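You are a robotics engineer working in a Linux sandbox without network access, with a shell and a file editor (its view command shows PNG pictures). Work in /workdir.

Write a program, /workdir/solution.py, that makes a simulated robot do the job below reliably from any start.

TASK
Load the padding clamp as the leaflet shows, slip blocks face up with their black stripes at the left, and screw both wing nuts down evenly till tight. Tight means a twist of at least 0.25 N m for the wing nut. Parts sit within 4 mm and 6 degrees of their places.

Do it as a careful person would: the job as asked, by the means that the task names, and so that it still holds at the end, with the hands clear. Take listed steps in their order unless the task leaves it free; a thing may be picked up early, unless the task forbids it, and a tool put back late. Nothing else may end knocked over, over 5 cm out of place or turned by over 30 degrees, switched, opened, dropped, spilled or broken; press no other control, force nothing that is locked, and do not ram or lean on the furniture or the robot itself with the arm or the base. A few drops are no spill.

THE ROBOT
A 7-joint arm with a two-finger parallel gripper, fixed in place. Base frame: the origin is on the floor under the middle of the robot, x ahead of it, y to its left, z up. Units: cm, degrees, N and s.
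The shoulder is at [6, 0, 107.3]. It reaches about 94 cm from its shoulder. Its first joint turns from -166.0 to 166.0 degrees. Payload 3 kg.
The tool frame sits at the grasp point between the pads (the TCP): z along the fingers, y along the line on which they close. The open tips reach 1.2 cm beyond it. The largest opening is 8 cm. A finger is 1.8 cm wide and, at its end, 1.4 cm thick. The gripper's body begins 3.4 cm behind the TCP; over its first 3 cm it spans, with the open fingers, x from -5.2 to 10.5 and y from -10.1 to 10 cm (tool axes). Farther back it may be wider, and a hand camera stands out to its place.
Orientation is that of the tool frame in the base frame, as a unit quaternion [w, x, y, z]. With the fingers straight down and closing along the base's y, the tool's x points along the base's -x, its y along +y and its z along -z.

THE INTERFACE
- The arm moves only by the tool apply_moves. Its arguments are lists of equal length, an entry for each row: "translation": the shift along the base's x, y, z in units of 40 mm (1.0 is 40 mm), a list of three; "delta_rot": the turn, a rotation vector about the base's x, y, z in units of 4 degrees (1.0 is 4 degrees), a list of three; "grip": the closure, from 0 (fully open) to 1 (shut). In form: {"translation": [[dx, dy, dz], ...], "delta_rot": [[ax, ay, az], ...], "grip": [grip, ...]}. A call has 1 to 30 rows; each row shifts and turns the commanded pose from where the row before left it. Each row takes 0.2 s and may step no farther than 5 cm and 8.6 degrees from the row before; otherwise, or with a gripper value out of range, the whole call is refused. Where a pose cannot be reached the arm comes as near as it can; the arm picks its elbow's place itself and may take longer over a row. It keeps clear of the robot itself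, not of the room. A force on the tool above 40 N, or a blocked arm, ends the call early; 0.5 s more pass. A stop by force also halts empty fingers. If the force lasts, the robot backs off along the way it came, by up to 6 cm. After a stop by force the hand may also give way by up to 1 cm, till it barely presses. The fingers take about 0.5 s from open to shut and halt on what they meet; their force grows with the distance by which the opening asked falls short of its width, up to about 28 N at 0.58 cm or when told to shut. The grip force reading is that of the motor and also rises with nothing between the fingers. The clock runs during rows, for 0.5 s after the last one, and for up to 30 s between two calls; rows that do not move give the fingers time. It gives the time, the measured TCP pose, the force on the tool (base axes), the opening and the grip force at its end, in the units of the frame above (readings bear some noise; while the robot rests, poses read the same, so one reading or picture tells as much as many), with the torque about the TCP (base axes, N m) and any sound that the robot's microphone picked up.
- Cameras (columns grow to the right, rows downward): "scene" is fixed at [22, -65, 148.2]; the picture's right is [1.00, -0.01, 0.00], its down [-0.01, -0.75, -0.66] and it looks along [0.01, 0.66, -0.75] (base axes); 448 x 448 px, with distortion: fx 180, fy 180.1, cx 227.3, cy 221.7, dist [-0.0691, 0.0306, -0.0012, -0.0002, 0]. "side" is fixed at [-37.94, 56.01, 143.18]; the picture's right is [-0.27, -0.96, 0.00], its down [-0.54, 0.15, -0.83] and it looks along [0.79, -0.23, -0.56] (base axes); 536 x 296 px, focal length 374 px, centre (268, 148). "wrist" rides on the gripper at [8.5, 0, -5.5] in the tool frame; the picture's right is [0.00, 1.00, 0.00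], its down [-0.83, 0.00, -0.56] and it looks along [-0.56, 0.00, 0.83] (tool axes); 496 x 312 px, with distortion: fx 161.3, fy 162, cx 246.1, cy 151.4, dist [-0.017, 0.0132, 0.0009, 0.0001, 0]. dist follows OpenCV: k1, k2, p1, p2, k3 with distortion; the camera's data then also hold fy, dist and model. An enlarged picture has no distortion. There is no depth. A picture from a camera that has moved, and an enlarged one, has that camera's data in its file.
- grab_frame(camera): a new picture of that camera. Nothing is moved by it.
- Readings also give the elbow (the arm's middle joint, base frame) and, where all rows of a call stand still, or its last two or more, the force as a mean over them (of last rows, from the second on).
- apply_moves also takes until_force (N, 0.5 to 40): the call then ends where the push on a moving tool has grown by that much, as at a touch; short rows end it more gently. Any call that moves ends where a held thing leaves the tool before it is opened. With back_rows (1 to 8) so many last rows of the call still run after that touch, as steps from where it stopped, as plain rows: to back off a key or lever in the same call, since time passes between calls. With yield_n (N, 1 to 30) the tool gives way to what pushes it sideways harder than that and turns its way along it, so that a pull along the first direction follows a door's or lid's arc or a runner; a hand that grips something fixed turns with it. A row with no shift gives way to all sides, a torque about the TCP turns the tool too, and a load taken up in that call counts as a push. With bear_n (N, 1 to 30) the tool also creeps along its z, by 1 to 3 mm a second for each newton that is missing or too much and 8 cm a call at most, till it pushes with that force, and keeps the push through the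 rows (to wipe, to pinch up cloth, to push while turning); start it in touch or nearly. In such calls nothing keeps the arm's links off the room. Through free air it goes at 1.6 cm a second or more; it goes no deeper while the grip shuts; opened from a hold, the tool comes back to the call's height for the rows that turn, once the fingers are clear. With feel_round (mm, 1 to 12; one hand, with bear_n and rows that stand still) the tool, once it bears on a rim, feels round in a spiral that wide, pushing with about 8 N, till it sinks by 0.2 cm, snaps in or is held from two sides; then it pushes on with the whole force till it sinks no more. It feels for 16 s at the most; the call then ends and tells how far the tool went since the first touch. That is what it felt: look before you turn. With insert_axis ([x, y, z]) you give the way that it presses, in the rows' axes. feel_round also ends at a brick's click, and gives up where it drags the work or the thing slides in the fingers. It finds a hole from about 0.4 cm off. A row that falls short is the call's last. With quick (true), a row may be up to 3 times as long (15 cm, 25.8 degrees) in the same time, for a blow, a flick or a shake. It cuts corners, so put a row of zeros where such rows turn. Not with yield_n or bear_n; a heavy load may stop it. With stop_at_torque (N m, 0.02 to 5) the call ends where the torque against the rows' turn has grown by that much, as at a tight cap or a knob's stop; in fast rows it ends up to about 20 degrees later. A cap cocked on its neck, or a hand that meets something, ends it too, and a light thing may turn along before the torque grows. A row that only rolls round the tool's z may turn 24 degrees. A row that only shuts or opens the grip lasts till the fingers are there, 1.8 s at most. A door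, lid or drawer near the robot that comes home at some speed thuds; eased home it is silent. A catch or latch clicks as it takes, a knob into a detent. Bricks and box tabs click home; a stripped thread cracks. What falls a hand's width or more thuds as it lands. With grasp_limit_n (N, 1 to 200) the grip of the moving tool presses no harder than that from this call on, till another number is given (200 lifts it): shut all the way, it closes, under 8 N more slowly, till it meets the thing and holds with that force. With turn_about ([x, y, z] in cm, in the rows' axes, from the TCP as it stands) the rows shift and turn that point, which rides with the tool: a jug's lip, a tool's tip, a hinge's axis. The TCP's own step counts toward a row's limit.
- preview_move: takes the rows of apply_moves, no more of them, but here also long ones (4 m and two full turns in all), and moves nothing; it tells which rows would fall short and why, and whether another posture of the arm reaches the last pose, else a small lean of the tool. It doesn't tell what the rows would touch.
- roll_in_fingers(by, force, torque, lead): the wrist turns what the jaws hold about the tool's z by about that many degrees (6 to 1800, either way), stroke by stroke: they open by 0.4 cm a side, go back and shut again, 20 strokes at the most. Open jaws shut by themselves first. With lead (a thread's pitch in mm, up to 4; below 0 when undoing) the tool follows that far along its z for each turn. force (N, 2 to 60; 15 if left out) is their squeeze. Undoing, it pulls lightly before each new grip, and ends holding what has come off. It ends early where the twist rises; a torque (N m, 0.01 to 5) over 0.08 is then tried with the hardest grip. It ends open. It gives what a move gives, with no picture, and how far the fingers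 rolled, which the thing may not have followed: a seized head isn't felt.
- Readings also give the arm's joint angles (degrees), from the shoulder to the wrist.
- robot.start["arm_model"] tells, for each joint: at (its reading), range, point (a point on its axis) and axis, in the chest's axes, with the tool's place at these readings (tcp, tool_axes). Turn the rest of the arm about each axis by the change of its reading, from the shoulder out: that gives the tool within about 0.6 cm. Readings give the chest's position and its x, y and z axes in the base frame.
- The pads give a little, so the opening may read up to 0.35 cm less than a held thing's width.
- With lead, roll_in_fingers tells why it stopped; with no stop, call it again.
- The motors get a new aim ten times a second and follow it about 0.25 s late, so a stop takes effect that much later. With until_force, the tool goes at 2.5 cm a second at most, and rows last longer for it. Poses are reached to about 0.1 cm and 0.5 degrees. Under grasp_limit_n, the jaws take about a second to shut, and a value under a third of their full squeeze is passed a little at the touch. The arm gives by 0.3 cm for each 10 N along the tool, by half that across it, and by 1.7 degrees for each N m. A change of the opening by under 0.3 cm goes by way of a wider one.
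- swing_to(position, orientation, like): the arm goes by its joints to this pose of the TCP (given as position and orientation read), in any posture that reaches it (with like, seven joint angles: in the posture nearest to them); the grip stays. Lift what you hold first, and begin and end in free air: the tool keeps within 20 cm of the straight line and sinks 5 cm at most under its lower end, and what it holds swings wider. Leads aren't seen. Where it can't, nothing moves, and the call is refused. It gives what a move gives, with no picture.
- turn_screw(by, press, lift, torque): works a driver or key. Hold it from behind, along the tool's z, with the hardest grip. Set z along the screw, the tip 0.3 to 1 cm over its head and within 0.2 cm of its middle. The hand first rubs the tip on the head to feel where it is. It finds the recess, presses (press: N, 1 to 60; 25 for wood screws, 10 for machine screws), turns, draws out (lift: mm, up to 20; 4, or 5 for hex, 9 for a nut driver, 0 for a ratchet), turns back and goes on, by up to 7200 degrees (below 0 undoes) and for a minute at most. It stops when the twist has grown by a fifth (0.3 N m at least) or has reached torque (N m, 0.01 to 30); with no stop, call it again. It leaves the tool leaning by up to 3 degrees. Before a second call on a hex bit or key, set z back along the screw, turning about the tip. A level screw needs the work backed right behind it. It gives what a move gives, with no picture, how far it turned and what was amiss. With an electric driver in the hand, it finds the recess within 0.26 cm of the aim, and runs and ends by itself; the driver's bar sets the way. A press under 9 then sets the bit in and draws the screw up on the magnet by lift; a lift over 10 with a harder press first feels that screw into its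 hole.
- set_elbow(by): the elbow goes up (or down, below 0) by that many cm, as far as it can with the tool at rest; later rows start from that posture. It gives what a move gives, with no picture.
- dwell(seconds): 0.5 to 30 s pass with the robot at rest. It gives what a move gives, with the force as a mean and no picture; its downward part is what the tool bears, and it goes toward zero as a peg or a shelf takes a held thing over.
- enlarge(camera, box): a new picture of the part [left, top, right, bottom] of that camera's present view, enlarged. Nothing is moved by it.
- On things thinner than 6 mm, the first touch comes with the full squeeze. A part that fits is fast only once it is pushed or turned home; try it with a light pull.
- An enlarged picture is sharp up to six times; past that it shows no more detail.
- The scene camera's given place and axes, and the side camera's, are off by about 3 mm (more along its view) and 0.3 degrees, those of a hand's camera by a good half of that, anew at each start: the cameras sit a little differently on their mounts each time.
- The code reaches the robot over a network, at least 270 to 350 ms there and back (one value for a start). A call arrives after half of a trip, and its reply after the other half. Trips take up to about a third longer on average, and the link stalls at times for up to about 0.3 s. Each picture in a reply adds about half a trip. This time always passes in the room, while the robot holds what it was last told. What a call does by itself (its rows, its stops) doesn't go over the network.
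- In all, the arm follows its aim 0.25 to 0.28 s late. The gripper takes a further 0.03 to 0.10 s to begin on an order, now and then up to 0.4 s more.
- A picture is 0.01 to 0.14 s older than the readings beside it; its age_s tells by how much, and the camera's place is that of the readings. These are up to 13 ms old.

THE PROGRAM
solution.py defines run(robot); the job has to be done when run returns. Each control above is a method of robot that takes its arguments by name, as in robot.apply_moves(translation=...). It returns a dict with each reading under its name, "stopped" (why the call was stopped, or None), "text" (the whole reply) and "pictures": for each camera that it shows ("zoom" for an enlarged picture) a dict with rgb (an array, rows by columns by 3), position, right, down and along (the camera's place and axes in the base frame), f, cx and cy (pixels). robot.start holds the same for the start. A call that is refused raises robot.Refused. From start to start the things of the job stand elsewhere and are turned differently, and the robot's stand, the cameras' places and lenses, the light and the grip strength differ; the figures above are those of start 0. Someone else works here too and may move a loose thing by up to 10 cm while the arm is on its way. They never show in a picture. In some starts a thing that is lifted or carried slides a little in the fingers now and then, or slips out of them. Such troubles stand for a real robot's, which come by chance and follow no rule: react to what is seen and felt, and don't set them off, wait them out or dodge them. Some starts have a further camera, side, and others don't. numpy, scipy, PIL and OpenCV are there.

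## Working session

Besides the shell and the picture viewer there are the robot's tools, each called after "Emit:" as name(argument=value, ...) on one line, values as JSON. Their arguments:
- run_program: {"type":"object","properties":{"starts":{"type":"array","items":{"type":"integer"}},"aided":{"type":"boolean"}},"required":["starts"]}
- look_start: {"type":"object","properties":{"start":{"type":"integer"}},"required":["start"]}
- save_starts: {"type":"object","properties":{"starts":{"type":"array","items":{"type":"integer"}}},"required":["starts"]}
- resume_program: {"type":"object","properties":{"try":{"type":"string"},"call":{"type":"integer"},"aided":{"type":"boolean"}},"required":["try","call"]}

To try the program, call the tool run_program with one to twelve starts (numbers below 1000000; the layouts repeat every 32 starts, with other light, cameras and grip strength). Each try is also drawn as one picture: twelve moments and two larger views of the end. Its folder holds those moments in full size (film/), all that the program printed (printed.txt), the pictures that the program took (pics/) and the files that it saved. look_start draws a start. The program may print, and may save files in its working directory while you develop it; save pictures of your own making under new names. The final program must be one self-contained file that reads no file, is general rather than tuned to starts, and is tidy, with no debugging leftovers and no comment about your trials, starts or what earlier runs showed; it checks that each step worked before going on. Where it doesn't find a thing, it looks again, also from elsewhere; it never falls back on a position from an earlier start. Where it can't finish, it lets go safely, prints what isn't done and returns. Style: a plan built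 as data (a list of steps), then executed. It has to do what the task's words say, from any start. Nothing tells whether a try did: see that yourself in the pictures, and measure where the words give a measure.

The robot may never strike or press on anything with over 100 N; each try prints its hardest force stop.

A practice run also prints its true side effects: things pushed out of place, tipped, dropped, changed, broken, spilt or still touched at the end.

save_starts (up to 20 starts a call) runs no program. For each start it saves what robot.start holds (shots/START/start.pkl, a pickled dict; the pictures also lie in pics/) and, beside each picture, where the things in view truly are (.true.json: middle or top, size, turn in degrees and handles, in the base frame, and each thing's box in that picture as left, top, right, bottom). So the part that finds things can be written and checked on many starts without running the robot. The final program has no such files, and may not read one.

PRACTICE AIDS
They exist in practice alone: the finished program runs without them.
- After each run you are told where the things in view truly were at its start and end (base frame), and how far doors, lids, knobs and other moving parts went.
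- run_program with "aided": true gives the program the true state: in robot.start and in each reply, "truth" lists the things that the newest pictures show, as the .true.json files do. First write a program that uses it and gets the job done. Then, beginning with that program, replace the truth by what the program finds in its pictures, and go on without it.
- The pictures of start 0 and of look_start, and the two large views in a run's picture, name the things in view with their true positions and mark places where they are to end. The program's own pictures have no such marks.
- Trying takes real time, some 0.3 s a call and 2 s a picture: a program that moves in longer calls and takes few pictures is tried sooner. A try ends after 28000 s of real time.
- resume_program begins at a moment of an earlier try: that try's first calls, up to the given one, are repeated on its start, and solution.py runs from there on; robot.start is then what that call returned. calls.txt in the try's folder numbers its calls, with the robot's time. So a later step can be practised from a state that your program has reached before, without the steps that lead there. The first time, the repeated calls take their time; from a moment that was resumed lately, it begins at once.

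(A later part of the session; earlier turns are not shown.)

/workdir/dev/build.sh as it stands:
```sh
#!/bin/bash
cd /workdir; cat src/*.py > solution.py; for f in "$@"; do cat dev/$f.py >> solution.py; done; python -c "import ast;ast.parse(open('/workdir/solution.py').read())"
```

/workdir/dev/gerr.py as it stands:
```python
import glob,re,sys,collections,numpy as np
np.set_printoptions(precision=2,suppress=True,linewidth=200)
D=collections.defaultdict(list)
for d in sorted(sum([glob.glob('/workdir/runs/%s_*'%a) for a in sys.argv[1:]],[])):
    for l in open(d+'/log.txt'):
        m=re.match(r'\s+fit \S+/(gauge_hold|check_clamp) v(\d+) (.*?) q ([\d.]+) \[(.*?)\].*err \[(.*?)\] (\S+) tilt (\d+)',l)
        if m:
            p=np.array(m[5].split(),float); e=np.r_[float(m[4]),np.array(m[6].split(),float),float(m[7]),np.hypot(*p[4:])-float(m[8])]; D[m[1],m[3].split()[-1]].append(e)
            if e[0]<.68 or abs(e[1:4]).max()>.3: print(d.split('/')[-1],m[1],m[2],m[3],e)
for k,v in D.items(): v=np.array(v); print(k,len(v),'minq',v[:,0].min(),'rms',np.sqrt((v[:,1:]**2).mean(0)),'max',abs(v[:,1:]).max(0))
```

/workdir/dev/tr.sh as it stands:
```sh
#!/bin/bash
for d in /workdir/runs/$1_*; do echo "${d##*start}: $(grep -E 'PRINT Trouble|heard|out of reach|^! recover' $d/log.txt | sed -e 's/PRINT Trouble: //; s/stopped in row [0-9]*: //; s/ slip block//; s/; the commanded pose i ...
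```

Emit:
run_program(starts=[86673,91798,122,86,91,67,350,70273], aided=true)

```text
start 86673: the program ran to its end; ended at 411 s after 195 calls; force stops 0; side effects: none; picture: runs/073_start86673/film.png
truly, at the start (base frame, cm): yellow slip block middle [64.7, 29.8, 76.8], turned -76.0 degrees; pink slip block middle [55.2, 30.6, 76.8], turned -81.0 degrees; white slip block middle [55.6, -19.5, 76.8], turned 73.0 degrees; green slip block middle [65.4, -14.7, 76.8], turned -92.0 degrees; plywood pressing board middle [76.7, -28.8, 76.8], turned 11.0 degrees; brown clamp bar middle [56.2, 4.8, 76.7], turned -96.0 degrees; wing nut middle [76.4, 34.6, 77.0], turned -151.0 degrees; wing nut middle [84.8, 37.2, 77.0], turned 16.0 degrees
truly, at the end (base frame, cm): yellow slip block middle [65.1, 8.2, 78.4], turned -90.0 degrees; pink slip block middle [65.2, 8.1, 80.0], turned -90.0 degrees; white slip block middle [65.3, 8.1, 81.6], turned -90.0 degrees; green slip block middle [65.2, 8.1, 83.2], turned -90.0 degrees; plywood pressing board middle [65.2, 8.2, 84.8], turned 90.0 degrees; brown clamp bar middle [65.3, 8.1, 86.3], turned -90.0 degrees; wing nut middle [76.4, 34.6, 77.0], turned -151.0 degrees; wing nut middle [84.8, 37.2, 77.0], turned 16.0 degrees; padding clamp middle [65.2, 8.0, 81.9], turned -90.0 degrees; leaflet middle [82.1, 8.0, 89.3], turned -90.0 degrees; red wrapped booklet pack middle [99.7, 10.6, 91.3], turned 88.0 degrees; red wrapped booklet pack middle [100.0, 10.5, 94.7], turned 90.0 degrees; red wrapped booklet pack middle [99.8, 10.4, 98.1], turned 90.0 degrees; red wrapped booklet pack middle [99.8, 10.9, 87.9], turned 90.0 degrees; red wrapped booklet pack middle [99.7, 10.8, 84.5], turned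 87.0 degrees; red wrapped booklet pack middle [99.9, 10.6, 81.1], turned 87.0 degrees
The clamp is loaded and both wing nuts are tight.

start 91798: the program ran to its end; ended at 340 s after 163 calls; force stops 0; side effects: none; picture: runs/073_start91798/film.png
truly, at the start (base frame, cm): yellow slip block middle [24.9, 71.1, 76.8], turned -137.0 degrees; pink slip block middle [30.6, 51.8, 76.8], turned -48.0 degrees; white slip block middle [65.3, 14.5, 76.8], turned -50.0 degrees; green slip block middle [69.6, 22.3, 76.8], turned -47.0 degrees; plywood pressing board middle [81.2, 24.8, 76.8], turned -41.0 degrees; brown clamp bar middle [42.9, 34.3, 76.7], turned -47.0 degrees; wing nut middle [32.0, 64.2, 77.0], turned 27.0 degrees; wing nut middle [41.0, 80.6, 77.0], turned 75.0 degrees
truly, at the end (base frame, cm): yellow slip block middle [51.2, 41.2, 78.4], turned -45.0 degrees; pink slip block middle [51.1, 41.2, 80.0], turned -45.0 degrees; white slip block middle [51.0, 41.3, 81.6], turned -45.0 degrees; green slip block middle [51.0, 41.1, 83.2], turned -45.0 degrees; plywood pressing board middle [51.0, 41.3, 84.8], turned -45.0 degrees; brown clamp bar middle [51.1, 41.2, 86.3], turned -45.0 degrees; wing nut middle [32.0, 64.2, 77.0], turned 27.0 degrees; wing nut middle [41.0, 80.6, 77.0], turned 75.0 degrees; padding clamp middle [51.1, 41.2, 81.9], turned -45.0 degrees; leaflet middle [63.0, 53.1, 89.3], turned -45.0 degrees; red wrapped booklet pack middle [73.7, 67.4, 91.3], turned 133.0 degrees; red wrapped booklet pack middle [73.9, 67.5, 94.7], turned 135.0 degrees; red wrapped booklet pack middle [73.9, 67.3, 98.1], turned 135.0 degrees; red wrapped booklet pack middle [73.5, 67.7, 87.9], turned 135.0 degrees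; red wrapped booklet pack middle [73.6, 67.5, 84.5], turned 132.0 degrees; red wrapped booklet pack middle [73.8, 67.5, 81.1], turned 132.0 degrees
The clamp is loaded and both wing nuts are tight.

start 122: the program ran to its end; ended at 472 s after 221 calls; force stops 0; side effects: none; picture: runs/073_start122/film.png
truly, at the start (base frame, cm): yellow slip block middle [36.9, 61.9, 76.8], turned -43.0 degrees; pink slip block middle [28.3, 54.9, 76.8], turned -45.0 degrees; white slip block middle [62.5, 21.2, 76.8], turned -35.0 degrees; green slip block middle [69.7, 28.0, 76.8], turned -37.0 degrees; plywood pressing board middle [87.2, 20.7, 76.8], turned -137.0 degrees; brown clamp bar middle [45.0, 38.7, 76.7], turned -48.0 degrees; wing nut middle [42.3, 70.8, 77.0], turned 85.0 degrees; wing nut middle [28.2, 69.3, 77.0], turned -165.0 degrees
truly, at the end (base frame, cm): yellow slip block middle [54.4, 44.6, 78.4], turned -45.0 degrees; pink slip block middle [54.5, 44.6, 80.0], turned -45.0 degrees; white slip block middle [54.6, 44.6, 81.6], turned -45.0 degrees; green slip block middle [54.7, 44.7, 83.2], turned -45.0 degrees; plywood pressing board middle [54.7, 44.6, 84.8], turned 135.0 degrees; brown clamp bar middle [54.6, 44.7, 86.3], turned -45.0 degrees; wing nut middle [42.3, 70.8, 77.0], turned 85.0 degrees; wing nut middle [28.2, 69.3, 77.0], turned -165.0 degrees; padding clamp middle [54.6, 44.7, 81.9], turned -45.0 degrees; leaflet middle [66.5, 56.6, 89.3], turned -45.0 degrees; red wrapped booklet pack middle [77.2, 70.9, 91.3], turned 133.0 degrees; red wrapped booklet pack middle [77.4, 71.0, 94.7], turned 135.0 degrees; red wrapped booklet pack middle [77.4, 70.8, 98.1], turned 135.0 degrees; red wrapped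 booklet pack middle [77.0, 71.2, 87.9], turned 135.0 degrees; red wrapped booklet pack middle [77.1, 71.0, 84.5], turned 132.0 degrees; red wrapped booklet pack middle [77.3, 71.0, 81.1], turned 132.0 degrees
The clamp is loaded and both wing nuts are tight.

start 86: the program ran to its end; ended at 352 s after 169 calls; force stops 0; side effects: none; picture: runs/073_start86/film.png
truly, at the start (base frame, cm): yellow slip block middle [24.9, 71.1, 76.8], turned -137.0 degrees; pink slip block middle [30.6, 51.8, 76.8], turned -48.0 degrees; white slip block middle [65.3, 14.5, 76.8], turned -50.0 degrees; green slip block middle [69.6, 22.3, 76.8], turned -47.0 degrees; plywood pressing board middle [81.2, 24.8, 76.8], turned -41.0 degrees; brown clamp bar middle [42.9, 34.3, 76.7], turned -47.0 degrees; wing nut middle [32.0, 64.2, 77.0], turned 27.0 degrees; wing nut middle [41.0, 80.6, 77.0], turned 75.0 degrees
truly, at the end (base frame, cm): yellow slip block middle [51.0, 41.3, 78.4], turned -45.0 degrees; pink slip block middle [51.0, 41.2, 80.0], turned -45.0 degrees; white slip block middle [51.0, 41.3, 81.6], turned -45.0 degrees; green slip block middle [51.2, 41.2, 83.2], turned -45.0 degrees; plywood pressing board middle [51.0, 41.2, 84.8], turned -45.0 degrees; brown clamp bar middle [51.0, 41.1, 86.3], turned -45.0 degrees; wing nut middle [32.0, 64.2, 77.0], turned 27.0 degrees; wing nut middle [41.0, 80.6, 77.0], turned 75.0 degrees; padding clamp middle [51.1, 41.2, 81.9], turned -45.0 degrees; leaflet middle [63.0, 53.1, 89.3], turned -45.0 degrees; red wrapped booklet pack middle [73.9, 67.5, 94.7], turned 135.0 degrees; red wrapped booklet pack middle [73.9, 67.3, 98.1], turned 135.0 degrees; red wrapped booklet pack middle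 [73.8, 67.5, 81.1], turned 132.0 degrees; red wrapped booklet pack middle [73.6, 67.6, 77.7], turned 133.0 degrees; glue bottle middle [89.8, 51.6, 84.7], turned 155.0 degrees; paste brush middle [91.2, 36.1, 76.8], turned 143.0 degrees
The clamp is loaded and both wing nuts are tight.

start 91: the program ran to its end; ended at 724 s after 313 calls; force stops 0; side effects: none; picture: runs/073_start91/film.png
truly, at the start (base frame, cm): yellow slip block middle [22.2, 58.4, 76.8], turned -61.0 degrees; pink slip block middle [13.6, 53.5, 76.8], turned 137.0 degrees; white slip block middle [52.1, 18.2, 76.8], turned 167.0 degrees; green slip block middle [55.7, 29.4, 76.8], turned -46.0 degrees; plywood pressing board middle [70.3, 25.0, 76.8], turned 30.0 degrees; brown clamp bar middle [34.5, 35.7, 76.7], turned -38.0 degrees; wing nut middle [33.7, 74.2, 77.0], turned 25.0 degrees; wing nut middle [28.2, 78.9, 77.0], turned 167.0 degrees
truly, at the end (base frame, cm): yellow slip block middle [40.6, 44.8, 78.4], turned -45.0 degrees; pink slip block middle [40.5, 44.8, 80.0], turned -45.0 degrees; white slip block middle [44.3, 25.8, 77.5], turned -140.0 degrees; green slip block middle [55.7, 29.4, 76.8], turned -46.0 degrees; plywood pressing board middle [70.3, 25.0, 76.8], turned 30.0 degrees; brown clamp bar middle [34.5, 35.8, 76.7], turned -38.0 degrees; wing nut middle [33.7, 74.2, 77.0], turned 25.0 degrees; wing nut middle [28.2, 78.9, 77.0], turned 167.0 degrees; padding clamp middle [40.4, 44.7, 81.9], turned -45.0 degrees; leaflet middle [52.4, 56.6, 89.3], turned -45.0 degrees; red wrapped booklet pack middle [63.3, 70.8, 98.1], turned 135.0 degrees; red wrapped booklet pack middle [63.3, 71.0, 94.7], turned 135.0 degrees
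Not done: lay in the white slip block; lay in the green slip block; lay on the pressing board; put the clamp bar over the studs

start 67: the program ran to its end; ended at 399 s after 189 calls; force stops 0; side effects: none; picture: runs/073_start67/film.png
truly, at the start (base frame, cm): yellow slip block middle [18.2, 59.2, 76.8], turned -46.0 degrees; pink slip block middle [6.3, 56.1, 76.8], turned -79.0 degrees; white slip block middle [41.8, 19.0, 76.8], turned 122.0 degrees; green slip block middle [47.1, 27.8, 76.8], turned 134.0 degrees; plywood pressing board middle [65.9, 27.2, 76.8], turned -165.0 degrees; brown clamp bar middle [22.6, 39.4, 76.7], turned -36.0 degrees; wing nut middle [26.4, 73.0, 77.0], turned 59.0 degrees; wing nut middle [21.0, 76.0, 77.0], turned 51.0 degrees
truly, at the end (base frame, cm): yellow slip block middle [33.4, 44.8, 78.4], turned -45.0 degrees; pink slip block middle [33.5, 44.7, 80.0], turned -45.0 degrees; white slip block middle [33.4, 44.7, 81.6], turned -45.0 degrees; green slip block middle [33.4, 44.7, 83.2], turned -45.0 degrees; plywood pressing board middle [33.4, 44.8, 84.8], turned 135.0 degrees; brown clamp bar middle [33.5, 44.7, 86.3], turned -45.0 degrees; wing nut middle [26.4, 73.0, 77.0], turned 59.0 degrees; wing nut middle [21.0, 76.0, 77.0], turned 51.0 degrees; leaflet middle [45.3, 56.6, 89.3], turned -45.0 degrees; padding clamp middle [33.4, 44.7, 81.9], turned -45.0 degrees; red wrapped booklet pack middle [56.2, 70.8, 98.1], turned 135.0 degrees; red wrapped booklet pack middle [56.2, 71.0, 94.7], turned 135.0 degrees; red wrapped booklet pack middle [56.0, 70.9, 91.3], turned 133.0 degrees; red wrapped booklet pack middle [55.8, 71.2, 87.9], turned 135.0 degrees; red wrapped booklet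 pack middle [55.9, 71.0, 84.5], turned 132.0 degrees; red wrapped booklet pack middle [56.1, 71.0, 81.1], turned 132.0 degrees
The clamp is loaded and both wing nuts are tight.

start 350: the program ran to its end; ended at 429 s after 207 calls; force stops 0; side effects: none; picture: runs/073_start350/film.png
truly, at the start (base frame, cm): yellow slip block middle [28.1, 56.0, 76.8], turned -38.0 degrees; pink slip block middle [24.4, 44.5, 76.8], turned -39.0 degrees; white slip block middle [61.7, 11.2, 76.8], turned -39.0 degrees; green slip block middle [65.7, 20.9, 76.8], turned -40.0 degrees; plywood pressing board middle [77.4, 25.7, 76.8], turned 95.0 degrees; brown clamp bar middle [42.2, 25.4, 76.7], turned -33.0 degrees; wing nut middle [41.8, 67.4, 77.0], turned 132.0 degrees; wing nut middle [34.7, 67.2, 77.0], turned 69.0 degrees
truly, at the end (base frame, cm): yellow slip block middle [47.5, 37.8, 78.4], turned -45.0 degrees; pink slip block middle [47.5, 37.6, 80.0], turned -45.0 degrees; white slip block middle [47.4, 37.7, 81.6], turned -45.0 degrees; green slip block middle [47.6, 37.7, 83.2], turned -45.0 degrees; plywood pressing board middle [47.4, 37.7, 84.8], turned 135.0 degrees; brown clamp bar middle [47.7, 37.6, 86.3], turned -45.0 degrees; wing nut middle [41.8, 67.4, 77.0], turned 132.0 degrees; wing nut middle [34.7, 67.2, 77.0], turned 69.0 degrees; padding clamp middle [47.5, 37.6, 81.9], turned -45.0 degrees; leaflet middle [59.4, 49.5, 89.3], turned -45.0 degrees; red wrapped booklet pack middle [70.1, 63.9, 91.3], turned 133.0 degrees; red wrapped booklet pack middle [70.4, 63.9, 94.7], turned 135.0 degrees; red wrapped booklet pack middle [70.0, 64.1, 87.9], turned 135.0 degrees; red wrapped booklet pack middle [70.3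, 63.8, 98.1], turned 135.0 degrees; red wrapped booklet pack middle [70.0, 64.0, 84.5], turned 132.0 degrees; red wrapped booklet pack middle [70.3, 64.0, 81.1], turned 132.0 degrees
The clamp is loaded and both wing nuts are tight.

start 70273: the program ran to its end; ended at 440 s after 215 calls; force stops 0; side effects: none; picture: runs/073_start70273/film.png
truly, at the start (base frame, cm): yellow slip block middle [28.4, 60.6, 76.8], turned -35.0 degrees; pink slip block middle [24.4, 50.7, 76.8], turned -33.0 degrees; white slip block middle [63.2, 14.3, 76.8], turned -65.0 degrees; green slip block middle [65.6, 25.4, 76.8], turned 138.0 degrees; plywood pressing board middle [80.3, 30.5, 76.8], turned -17.0 degrees; brown clamp bar middle [43.4, 30.9, 76.7], turned 145.0 degrees; wing nut middle [32.4, 68.1, 77.0], turned 46.0 degrees; wing nut middle [32.0, 75.9, 77.0], turned 60.0 degrees
truly, at the end (base frame, cm): yellow slip block middle [47.5, 44.9, 78.4], turned -45.0 degrees; pink slip block middle [47.5, 44.9, 80.0], turned -45.0 degrees; white slip block middle [47.5, 44.9, 81.6], turned -45.0 degrees; green slip block middle [47.5, 44.9, 83.2], turned -45.0 degrees; plywood pressing board middle [47.3, 44.7, 84.8], turned -45.0 degrees; brown clamp bar middle [47.5, 44.8, 86.3], turned 135.0 degrees; wing nut middle [32.4, 68.1, 77.0], turned 46.0 degrees; wing nut middle [32.0, 75.9, 77.0], turned 60.0 degrees; padding clamp middle [47.5, 44.7, 81.9], turned -45.0 degrees; leaflet middle [59.4, 56.6, 89.3], turned -45.0 degrees; red wrapped booklet pack middle [70.1, 70.9, 91.3], turned 133.0 degrees; red wrapped booklet pack middle [70.4, 71.0, 94.7], turned 135.0 degrees; red wrapped booklet pack middle [70.3, 70.8, 98.1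], turned 135.0 degrees; red wrapped booklet pack middle [70.0, 71.2, 87.9], turned 135.0 degrees; red wrapped booklet pack middle [70.0, 71.0, 84.5], turned 132.0 degrees; red wrapped booklet pack middle [70.3, 71.0, 81.1], turned 132.0 degrees
The clamp is loaded and both wing nuts are tight.
```

```bash
cd /workdir/dev; ./build.sh; ./tr.sh 073; python gerr.py 073
```

```text
122:  1 the held thing left the tool now the measured one;
350:  1 the fingers met something above the white; 1 the pressing board does not lie in its place;
67:  1 the white is no longer where it was; 1 the clamp bar does not lie in its place;
70273:  1 the held thing left the tool now the measured one;
86: 
86673:  1 the fingers met something above the green;
91:  1 the held thing left the tool now the measured one; 7 the white is not in sight;
91798: 
('check_clamp', 'clamp') 46 minq 0.69 rms [0.05 0.07 0.   0.18 0.  ] max [0.16 0.15 0.   0.5  0.  ]
```

```bash
cd /workdir && ls && ls dev src && wc -l solution.py src/*.py && cat dev/build.sh
```

```text
__pycache__
dev
m1.png
pics
runs
shots
solution.py
src
start0
dev:
build.sh
cal.pkl
chk.py
collect.py
common.py
data.py
e.py
ed.py
expo.py
gauge.pkl
gerr.py
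hand.py
hook.py
hues.pkl
lay.pkl
lay.py
lg.sh
lib0.py
lib1.py
m1.png
m2.png
m3.png
meas.py
mont.py
mv.py
nutres.pkl
nutres2.pkl
nutres3.pkl
nuts.pkl
obs.pkl
par.py
pp.sh
raw.sh
res.py
sheet.py
sheet_a.png
sheet_b.png
sheet_c.png
short.py
slip.py
snag.py
solution_v2_clean.py
solution_v3_clean.py
solution_v4_clean.py
solution_v5_clean.py
spy.py
src_v1
src_v2
src_v3
src_v4
src_v5
state.py
t1.py
t10.py
t11.py
t12.py
t13.py
t14.py
t15.py
t16.py
t17.py
t18.py
t19.py
t2.py
t20.py
t21.py
t22.py
t23.py
t24.py
t25.py
t26.py
t27.py
t28.py
t29.py
t3.py
t30.py
t31.py
t32.py
t33.py
t34.py
t35.py
t36.py
t37.py
t38.py
t39.py
t4.py
t40.py
t41.py
t42.py
t43.py
t44.py
t45.py
t46.py
t47.py
t48.py
t49.py
t5.py
t50.py
t51.py
t52.py
t6.py
t7.py
t8.py
t9.py
tab.py
tab.txt
tr.sh
tri.py
v1.py
v2.py
v3.py
vw.py
x1.py
x2.py
x3.py
x4.py
x5.py
x6.py
x7.py
x8.py

src:
a_geometry.py
b_things.py
c_vision.py
d_planning.py
e_arm.py
f_job.py
  1372 solution.py
   113 src/a_geometry.py
   126 src/b_things.py
   257 src/c_vision.py
   307 src/d_planning.py
   108 src/e_arm.py
   461 src/f_job.py
  2744 total
#!/bin/bash
cd /workdir; cat src/*.py > solution.py; for f in "$@"; do cat dev/$f.py >> solution.py; done; python -c "import ast;ast.parse(open('/workdir/solution.py').read())"
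```

```bash
cd /workdir && cat src/f_job.py
```

```text
# ---------------------------------------------------------------- the job

HOME = (0, 2, 0)
STATIONS = [(-31, 2, 0), (31, 2, 0), HOME, (-38, 14, 0), (-16, -4, 0), (16, -4, 0), (38, 14, 0)]
THREAD_PITCH = 0.125
FREE_RUN = 360 * ((STUD_TOP - BAR_TOP) / THREAD_PITCH - 1.5)   # the turn in which a nut is clear of the bar
FORK, FORK_OPEN = 1.9, 5.6    # the opening that drives the wings, and the one that passes them
FORK_HEIGHT = 12.5
FORK_LAG = 40.0               # by how much the wings trail the hand that drives them
SNUG = 0.14                   # the twist, in N m, of a nut that bears on the bar
TIGHT, MOST_TWIST = 0.45, 1.15   # the twist asked for on top of a nut's drag, and the most in all


@dataclass
class Screw:
    """A wing nut on its stud."""
    nut: Part
    wings: float          # their yaw
    turned: float         # since the nut met the stud
    drag: float = 0.0     # the twist under which it last ran
    tight: bool = False


class Job:
    def __init__(self, robot):
        self.bench = Bench()
        self.arm = Arm(robot, self.bench)
        self.parts = self.bench.parts
        self.colour_cast = None
        self.held = self.grasp = None
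        self.screws = {}

    def route(self, goal, margin=0.0):
        solids = hand_boxes(max(self.arm.width, self.arm.opening))
        if self.held:
            solids = np.concatenate([solids, inv(self.grasp.hand) @ grown(self.held.shape.solids, margin)])
        return self.bench.route(self.arm.pose, goal, solids)

    def go(self, goal):
        self.arm.move(*self.route(goal), shift=LADEN_STEP if self.held else FREE_STEP)

    def mind_elbow(self, limit):
        if abs(self.arm.reading['joint angles'][2]) > limit:
            self.withdraw()
            self.arm.ease_elbow()

    def look_at(self, shape, placed):
        there = [part for part in self.parts.values()
                 if part.place is not None and norm((part.place - placed)[:3, 3]) < 1]
        return self.arm.look(corners(placed @ grown(shape.solids, 1.5)), self.bench.solids(there))

    def look_over(self, station):
        """A picture of the table round the station, without the parts that are known to lie there."""
        bench = self.bench
        poses = np.array([viewpoint(station, 46, 90, pitch) for pitch in (0, -8, 8, -16, -24)])
        self.go(poses[bench.in_reach(poses, 3).argmax()])
        self.arm.ease_elbow()
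        blinds = np.concatenate([bench.solids(), *(grown(part.solids, 0.5) for part in bench.loose)])
        return self.arm.look(corners(frame(*station) @ boxes((24, 23, 0))), blinds)

    # finding things

    def find_clamp(self):
        arm, bench = self.arm, self.bench
        for azimuth in (35, 0, 70, 50, 15, -35, 100, -70):
            bench.origin = frame(z=TABLE_HEIGHT)
            station = pose(*moved(frame(SHOULDER[0], yaw=azimuth), [42, 0, 42]), azimuth)
            arm.move(pose(*arm.pose[:2], 42, *arm.pose[3:]), station)
            ground = matrix(station) @ frame(12, 0, -42)
            with suppress(Trouble):
                view = arm.look(corners(ground @ boxes((30, 44, 0))), NOTHING)
                return self.face_clamp(self.spot_clamp(view, ground[:3, 3], 50))
        raise Trouble('the clamp and its leaflet are not in sight')

    def spot_clamp(self, view, middle, radius):
        guesses = [spot @ twin for spot in search(view, CLAMP, middle, radius, 1.5) for twin in matrix(CLAMP.twins)]
        placed, agrees = best_fit(view, CLAMP, guesses, ON_TABLE, 1.5)
        if agrees < 0.6:
            raise Trouble('the clamp is not in sight')
        return placed @ frame(yaw=180 * (inv(self.bench.origin @ placed)[1, 3] > 0))

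    def face_clamp(self, placed):
        """Take the clamp's frame for the bench's, make sure of it from the front, and gauge the light."""
        arm, bench = self.arm, self.bench
        bench.origin = bench.origin @ placed
        station = bench.hand_pose(matrix(viewpoint(HOME, 46)))
        if not bench.in_reach(station[None])[0]:
            raise Trouble('the clamp is out of reach')
        arm.move(station)
        view = arm.look(corners(boxes((26, (-16, 26), 0))), NOTHING)
        clamp, clamp_agrees = best_fit(view, CLAMP, matrix(CLAMP.twins), ON_TABLE, 0.9)
        view.blinds = np.concatenate([view.blinds, clamp @ CLAMP.solids])
        guesses = [clamp @ frame(x) for x in np.arange(-9, 10, 1.5)]
        card, card_agrees = best_fit(view, LEAFLET, guesses, pose(2, 1, 0, 3), 1.2)
        steel = hue(view, clamp @ CLAMP.solids[0])
        if min(clamp_agrees, card_agrees) < 0.6 or steel is None:
            raise Trouble('that is not the clamp with its leaflet')
        self.colour_cast = steel - tones(STEEL_COLOUR)[1:]
        arm.gain *= max(1.0, 200 / np.percentile(view.rgb, 85))
        bench.origin, bench.leaflet = bench.origin @ clamp, inv(clamp) @ card

    def measure_clamp(self, guess=frame()):
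        arm, bench, views = self.arm, self.bench, []
        for sight in ((26, 90, -15), (25, 0, 20), (24, 90, 15, 15), (25, 180, 20), (24, 250, 10, 15)):
            self.go(viewpoint(moved(guess, (0, 0, 3)), *sight))
            views.append(arm.look(corners(guess @ grown(CLAMP.solids, 1)), NOTHING))
        placed, mount, agrees = calibrate(views, bench.clamp, guess)
        if agrees < 0.6:
            raise Trouble('the views of the clamp do not agree')
        bench.follow(placed)
        arm.mount = arm.mount @ mount

    def check_clamp(self):
        """See, past the part in the hand, that the clamp still stands where it was measured."""
        arm, bench = self.arm, self.bench
        blinds = [arm.hand @ inv(self.grasp.hand) @ self.held.shape.solids, *(part.solids for part in bench.loose)]
        view = arm.look(corners(grown(CLAMP.solids, 1)), np.concatenate(blinds))
        placed, agrees = best_fit(view, bench.clamp, [np.eye(4)], pose(0.3, 0.3, 0, 1), 0.6)
        if agrees < 0.55 or offset(CLAMP, placed, np.eye(4)) > 0.6:
            raise Trouble('the clamp has moved')

    def follow_clamp(self):
        """Look for the clamp where it was, then further round, and measure it anew if it has moved."""
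        self.withdraw()
        view = self.arm.look(corners(boxes((26, 18, 0))), self.bench.leaflet @ UNDER_LEAFLET)
        for ticks, least in (((0, -0.4, 0.4), 0.62), (range(-10, 11), 0.68)):
            guesses = [frame(x, y) for x, y in product(ticks, repeat=2)]
            placed, agrees = best_fit(view, self.bench.clamp, guesses, ON_TABLE, 0.5)
            if agrees > least:
                if offset(CLAMP, placed, np.eye(4)) > 0.45:
                    self.measure_clamp(placed)
                return
        raise Trouble('the clamp is not in sight')

    def fit_slab(self, view, shape, guess, freedom, reach, in_doubt=True):
        """The frame of the slab near the guess, if one of its shape and colour is there."""
        placed, agrees = best_fit(view, shape, guess @ matrix(shape.twins), freedom, reach)
        expected = tones(shape.paint[1][1])[1:] + self.colour_cast
        return placed if agrees >= 0.55 and has_hue(view, placed @ shape.solids[0], expected, in_doubt) else None

    def confirm(self, part, guess, freedom=ON_TABLE):
        """Look closely where a part should be, and note how it lies. Tells whether it is there."""
        view = self.look_at(part.shape, guess)
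        if part.shape is NUT:
            part.place, part.fallen = fit_nut(view, guess)
        else:
            part.place = self.fit_slab(view, part.shape, guess, freedom, 0.6, in_doubt=part.place is not None)
        if part.place is not None and dot(part.place[:3, 0], guess[:3, 0]) < 0:
            part.place = part.place @ frame(yaw=(part.fallen or part.shape).period)
        return part.place is not None

    def candidates(self, view, shape, station):
        if shape is NUT:
            return specks(view, station, 26)
        fits = (self.fit_slab(view, shape, spot, ON_TABLE, 0.9) for spot in search(view, shape, station, 33, 2.5))
        return (placed for placed in fits if placed is not None)

    def recognise(self, view, part, station):
        for guess in self.candidates(view, part.shape, station):
            with suppress(Trouble):
                if self.confirm(part, guess):
                    view.blinds = np.concatenate([view.blinds, grown(part.solids, 0.5)])
                    return True
        return False

    def find_parts(self, needed=None):
        """Look for all that is not yet in the clamp."""
        missing = [part for part in self.parts.values() if not part.seated]
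        for part in missing:
            part.place = None
        for station in STATIONS:
            with suppress(Trouble):
                view = self.look_over(station)
                missing = [part for part in missing if not self.recognise(view, part, station)]
            if not missing:
                return
        if needed is None or needed in missing:
            raise Trouble(f'the {(needed or missing[0]).name} is not in sight')

    def check_seat(self, part):
        """See whether the part lies where it belongs."""
        error = offset(part.shape, part.place, part.seat) if self.confirm(part, part.seat, ANYHOW) else np.inf
        part.seated = error < 0.6
        if error > 3:
            part.place = None

    # handling parts

    def hover(self, part):
        """Go over the part, see exactly how it lies, and settle on a grasp."""
        bench = self.bench
        for _ in range(3):
            (grasp, direct), fallen = bench.choose_grasp(part), part.fallen
            above = bench.hand_pose(part.place @ grasp.hand) + [pose(z=height) for height in (7, 9, 11, 13)]
            self.go(above[np.argmax(clearance(matrix(above), hand_boxes(8), bench.obstacles()) > 0.3)])
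            if not self.confirm(part, part.place):
                raise Trouble(f'the {part.name} is no longer where it was')
            if part.fallen is fallen and np.isfinite(bench.pick_costs(part, [grasp], part.place)[0]):
                return grasp, direct
        raise Trouble(f'the hand cannot get at the {part.name}')

    def pick(self, part):
        """Take the part from where it lies. Tells whether the grasp serves for seating it."""
        arm, (grasp, direct) = self.arm, self.hover(part)
        goal = self.bench.hand_pose(part.place @ grasp.hand)
        arm.jaws(grasp.opening)
        arm.move(goal + pose(z=4))
        if not arm.move(goal + pose(z=0.5), shift=0.5, until_force=4):
            arm.move(goal, shift=0.25, until_force=4)
        if arm.pose[2] > goal[2] + 0.3:
            raise Trouble(f'the fingers met something above the {part.name}')
        hold = inv(part.place) @ arm.hand if grasp.hold is None else grasp.hold
        arm.jaws(0)
        if arm.width < 0.15 or (abs(arm.width - grasp.width) > 0.4 and (direct or part.shape is not NUT)):
            raise Trouble(f'the fingers missed the {part.name}')
        self.held, self.grasp = part, replace(grasp, hand=hold, opening=max(grasp.width, arm.width) + JAW_PLAY)
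        part.place = None
        return direct

    def let_go(self):
        arm = self.arm
        if self.held:
            self.held.place = arm.hand @ inv(self.grasp.hand)
        arm.jaws(self.grasp.opening if self.held else arm.width + JAW_PLAY)
        self.held = None
        if arm.pose[2] < 20:
            arm.move(arm.pose + pose(z=max(6, 14 - arm.pose[2]) if norm(arm.pose[:2]) < 19 else 6))
        arm.jaws(8)

    def put_down(self, margin=0.0):
        """Carry the held part to a free spot, with a margin round it if its hold is in doubt."""
        part, bench, height = self.held, self.bench, 0.6 + margin
        choices = []
        for spot in islice(bench.free_spots(part, self.grasp, self.arm.hand @ inv(self.grasp.hand)), 15):
            with suppress(Trouble):
                choices.append((spot, self.route(bench.hand_pose(spot @ self.grasp.hand) + pose(z=height), margin)))
        if not choices:
            raise Trouble(f'there is no room to put the {part.name} down')
        spot, route = min(choices, key=lambda choice: round(np.max(choice[1], axis=0)[2]))
        self.arm.move(*route, shift=LADEN_STEP)
        self.arm.lower(route[-1][2] - height + 0.05, 3)
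        self.let_go()
        part.place = spot

    def tip_back(self):
        """Swing the hand on the spot, just clear of the table, so that the fallen nut in it tips towards its foot."""
        arm, nut, start = self.arm, self.held, self.arm.pose
        height, pitch = pose_of(self.grasp.hand)[[2, 4]]
        nut.fallen = None
        arm.move(start + pose(z=0.8), pose(*start[:2], start[2] + 0.9, start[3], pitch))
        arm.lower(height, 3)
        self.let_go()
        nut.place = frame(*start[:2], yaw=start[3] + 90)

    def fetch(self, part):
        """Take the part so that it can be seated, by way of a free spot where need be."""
        self.mind_elbow(20)
        for _ in range(6):
            if not self.pick(part):
                self.put_down()
            elif part.fallen:
                self.tip_back()
            else:
                return
        raise Trouble(f'no good hold on the {part.name}')

    def gauge_hold(self):
        """See how the part sits in the fingers: much as it was taken, or slid."""
        part, hand, hold = self.held, self.arm.hand, inv(self.grasp.hand)
        view = self.look_at(part.shape, hand @ hold)
        slides = np.array([pose(x, pitch=pitch) for x, pitch in product((0, -0.8, 0.8), (0, -10, 10))])
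        near, far = (best_fit(view, part.shape, hand @ matrix(share * slides) @ hold, IN_JAWS, share / 2)
                     for share in (0.3, 1))
        placed, agrees = far if far[1] > near[1] + 0.04 else near
        if agrees < 0.5:
            raise Trouble(f'the {part.name} does not sit in the fingers as it should')
        self.grasp.hand = inv(placed) @ hand

    def insert(self):
        """Let the held slab down into the clamp. It is gauged askew, lest the clamp's edges pass for its own."""
        arm, bench, part = self.arm, self.bench, self.held
        clear = pose(z=STUD_TOP + 3 - part.mouth)
        for force, skew in ((6, 20), (6, 32), (10, 14), (10, 26)):
            nearest = wrap(0, pose_of(arm.hand @ inv(self.grasp.hand))[3], part.shape.period)
            (landing,), _ = bench.landings(part, [self.grasp], [nearest, nearest + part.shape.period])
            mouth = frame(z=part.mouth, yaw=pose_of(landing)[3])
            above = bench.hand_pose(mouth @ self.grasp.hand) + clear
            self.go(above + pose(yaw=np.copysign(skew, bench.easy_yaw(above[:3]) - above[3])))
            self.gauge_hold()
            self.check_clamp()
            (landing,), (cost,) = bench.landings(part, [self.grasp], [pose_of(mouth)[3]])
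            if np.isinf(cost):
                raise Trouble(f'the {part.name} has slid too far in the fingers')
            entry, end = (bench.hand_pose(placed @ self.grasp.hand) for placed in (mouth, landing))
            arm.move(entry + clear, turn=4)
            arm.settle(entry + pose(z=0.5))
            arm.move(entry - pose(z=0.8), end - pose(z=0.1), shift=0.4, turn=1, until_force=force)
            if arm.pose[2] < end[2] + 0.3:
                return
            arm.move(entry + pose(z=0.5), entry + clear, shift=1)
        raise Trouble(f'the {part.name} does not go in')

    def lay_in(self, name):
        part = self.parts[name]
        if part.place is None:
            self.go(viewpoint(part.seat[:3, 3], 24, 90, 15, 15))
            self.check_seat(part)
            if part.seated:
                return
        if part.place is None:
            self.find_parts(part)
        self.fetch(part)
        self.insert()
        self.let_go()
        self.check_seat(part)
        if not part.seated:
            raise Trouble(f'the {name} does not lie in its place')

    # the wing nuts

    def start_nut(self, name):
        arm, nut = self.arm, self.parts[name]
        if nut.place is None:
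            self.find_parts(nut)
        for other in self.bench.loose:
            if other.shape is NUT and other.place[1, 3] < nut.place[1, 3]:
                nut.place, nut.fallen, other.place, other.fallen = other.place, other.fallen, nut.place, nut.fallen
        self.fetch(nut)
        hold = pose_of(self.grasp.hand)
        start = pose(*nut.seat[:3, 3], self.bench.easy_yaw(nut.seat[:3, 3]) + 135) + pose(z=hold[2])
        self.go(start + pose(z=2))
        self.check_clamp()
        arm.settle(start + pose(z=1))
        if not arm.lower(start[2] - 0.6, 4):
            raise Trouble(f'the {name} did not meet its stud')
        arm.move(arm.pose - pose(yaw=270), turn=10, bear_n=4, stop_at_torque=0.25)
        end = arm.pose
        if not arm.move(end + pose(z=0.8), shift=0.1, until_force=4):
            raise Trouble(f'the {name} did not take the thread')
        self.screws[name] = Screw(nut, end[3] - hold[3], start[3] - end[3])
        nut.seated, nut.place, self.held = True, nut.seat, None
        arm.jaws(FORK_OPEN)

    def fork(self, screw):
        """Set the fingers on either side of the hub, where a turn of the hand drives the wings."""
        arm, stud = self.arm, screw.nut.seat[:3, 3]
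        arm.opening = FORK_OPEN
        if norm(arm.pose[:3] - [*stud[:2], FORK_HEIGHT]) > 1:
            self.mind_elbow(60)
            above = self.bench.unwound(pose(*stud[:2], FORK_HEIGHT + 4, arm.pose[3]))
            self.go(above)
            if arm.move(above - pose(z=3.7), shift=0.5, until_force=5):
                raise Trouble(f'the fingers met something beside the {screw.nut.name}')
        for skew in (15, 105):
            start = pose(*stud[:2], FORK_HEIGHT, wrap(screw.wings - skew, self.bench.easy_yaw(stud) + 50, 180))
            arm.spin(start[3], 20)
            arm.move(start + pose(z=0.15 * (abs(arm.pose[2] - FORK_HEIGHT) < 0.1)))
            arm.jaws(FORK)
            if arm.width < FORK + 0.5:
                return start
            arm.jaws(FORK_OPEN)
        raise Trouble(f'the fingers do not close round the {screw.nut.name}')

    def stroke(self, screw):
        """Turn a nut on: by half a turn while it is clear of the bar, then by a slow quarter turn."""
        arm, start = self.arm, self.fork(screw)
        angle, pace = (205, 12) if screw.turned < FREE_RUN else (115, 2)
        goal = max(start[3] - angle, self.bench.easy_yaw(start[:3]) - 145)
        stopped = True
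        while stopped and not screw.tight and arm.pose[3] > goal + 5:
            stopped = arm.spin(goal, pace, stop_at_torque=0.2)
            screw.tight = stopped and self.pull_up(screw)
            if not screw.tight:
                screw.drag = arm.reading['ft_torque'][2]
                goal, pace = max(goal, arm.pose[3] - 60), 2
        screw.wings = arm.pose[3] + FORK_LAG
        screw.turned += start[3] + 15 - screw.wings
        arm.jaws(FORK_OPEN)
        if screw.tight and screw.turned < FREE_RUN:
            screw.tight = False
            raise Trouble(f'the {screw.nut.name} jams before it is down')

    def pull_up(self, screw):
        """Go on by small steps. Tells whether the twist soars, as it does on a tight nut."""
        for _ in range(6):
            self.arm.spin(self.arm.pose[3] - 2, 2.5)
            if self.arm.reading['ft_torque'][2] > min(screw.drag + TIGHT, MOST_TWIST):
                return True
        return False

    def screw_down(self):
        """Always turn the nut that is behind, till both are tight."""
        while loose := [screw for screw in self.screws.values() if not screw.tight]:
            screw = min(loose, key=lambda screw: (max(screw.drag, SNUG),
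                                                  screw.turned - 30 * np.sign(screw.nut.seat[0, 3] * self.arm.pose[0])))
            if screw.turned > 2 * FREE_RUN:
                raise Trouble(f'the {screw.nut.name} does not get tight')
            self.stroke(screw)

    def retighten(self):
        for screw in self.screws.values():
            screw.tight = False
        self.screw_down()

    # after trouble, and at the end

    def recover(self):
        """Free the hand, forget where loose parts lay, and make sure of the clamp."""
        self.arm.jaws(self.arm.opening)
        if self.held and self.arm.width > 0.15:
            with suppress(Trouble):
                self.put_down(margin=2)
        self.let_go()
        for part in self.bench.loose:
            part.place = None
        self.follow_clamp()

    def withdraw(self):
        self.go(viewpoint(HOME, 46))


PLAN = [
    ('find the clamp and its leaflet', Job.find_clamp),
    ('measure the clamp', Job.measure_clamp),
    ('find the parts', Job.find_parts),
    ('lay in the yellow slip block', Job.lay_in, 'yellow slip block'),
    ('lay in the pink slip block', Job.lay_in, 'pink slip block'),
    ('lay in the white slip block', Job.lay_in, 'white slip block'),
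    ('lay in the green slip block', Job.lay_in, 'green slip block'),
    ('lay on the pressing board', Job.lay_in, 'pressing board'),
    ('put the clamp bar over the studs', Job.lay_in, 'clamp bar'),
    ('start the right wing nut', Job.start_nut, 'right wing nut'),
    ('start the left wing nut', Job.start_nut, 'left wing nut'),
    ('screw both wing nuts down evenly till tight', Job.screw_down),
    ('try both wing nuts once more', Job.retighten),
    ('take the hand away', Job.withdraw),
]
ATTEMPTS = 8


def attempt(job, action, *arguments):
    for _ in range(ATTEMPTS):
        try:
            action(job, *arguments)
            return True
        except (Trouble, job.arm.robot.Refused) as trouble:
            print(f'Trouble: {trouble}')
            with suppress(Trouble, job.arm.robot.Refused):
                job.recover()
    return False


def run(robot):
    job = Job(robot)
    for index, (_, *step) in enumerate(PLAN):
        if not attempt(job, *step):
            print('Not done: ' + '; '.join(title for title, *_ in PLAN[index:]))
            return
    print('The clamp is loaded and both wing nuts are tight.')
```

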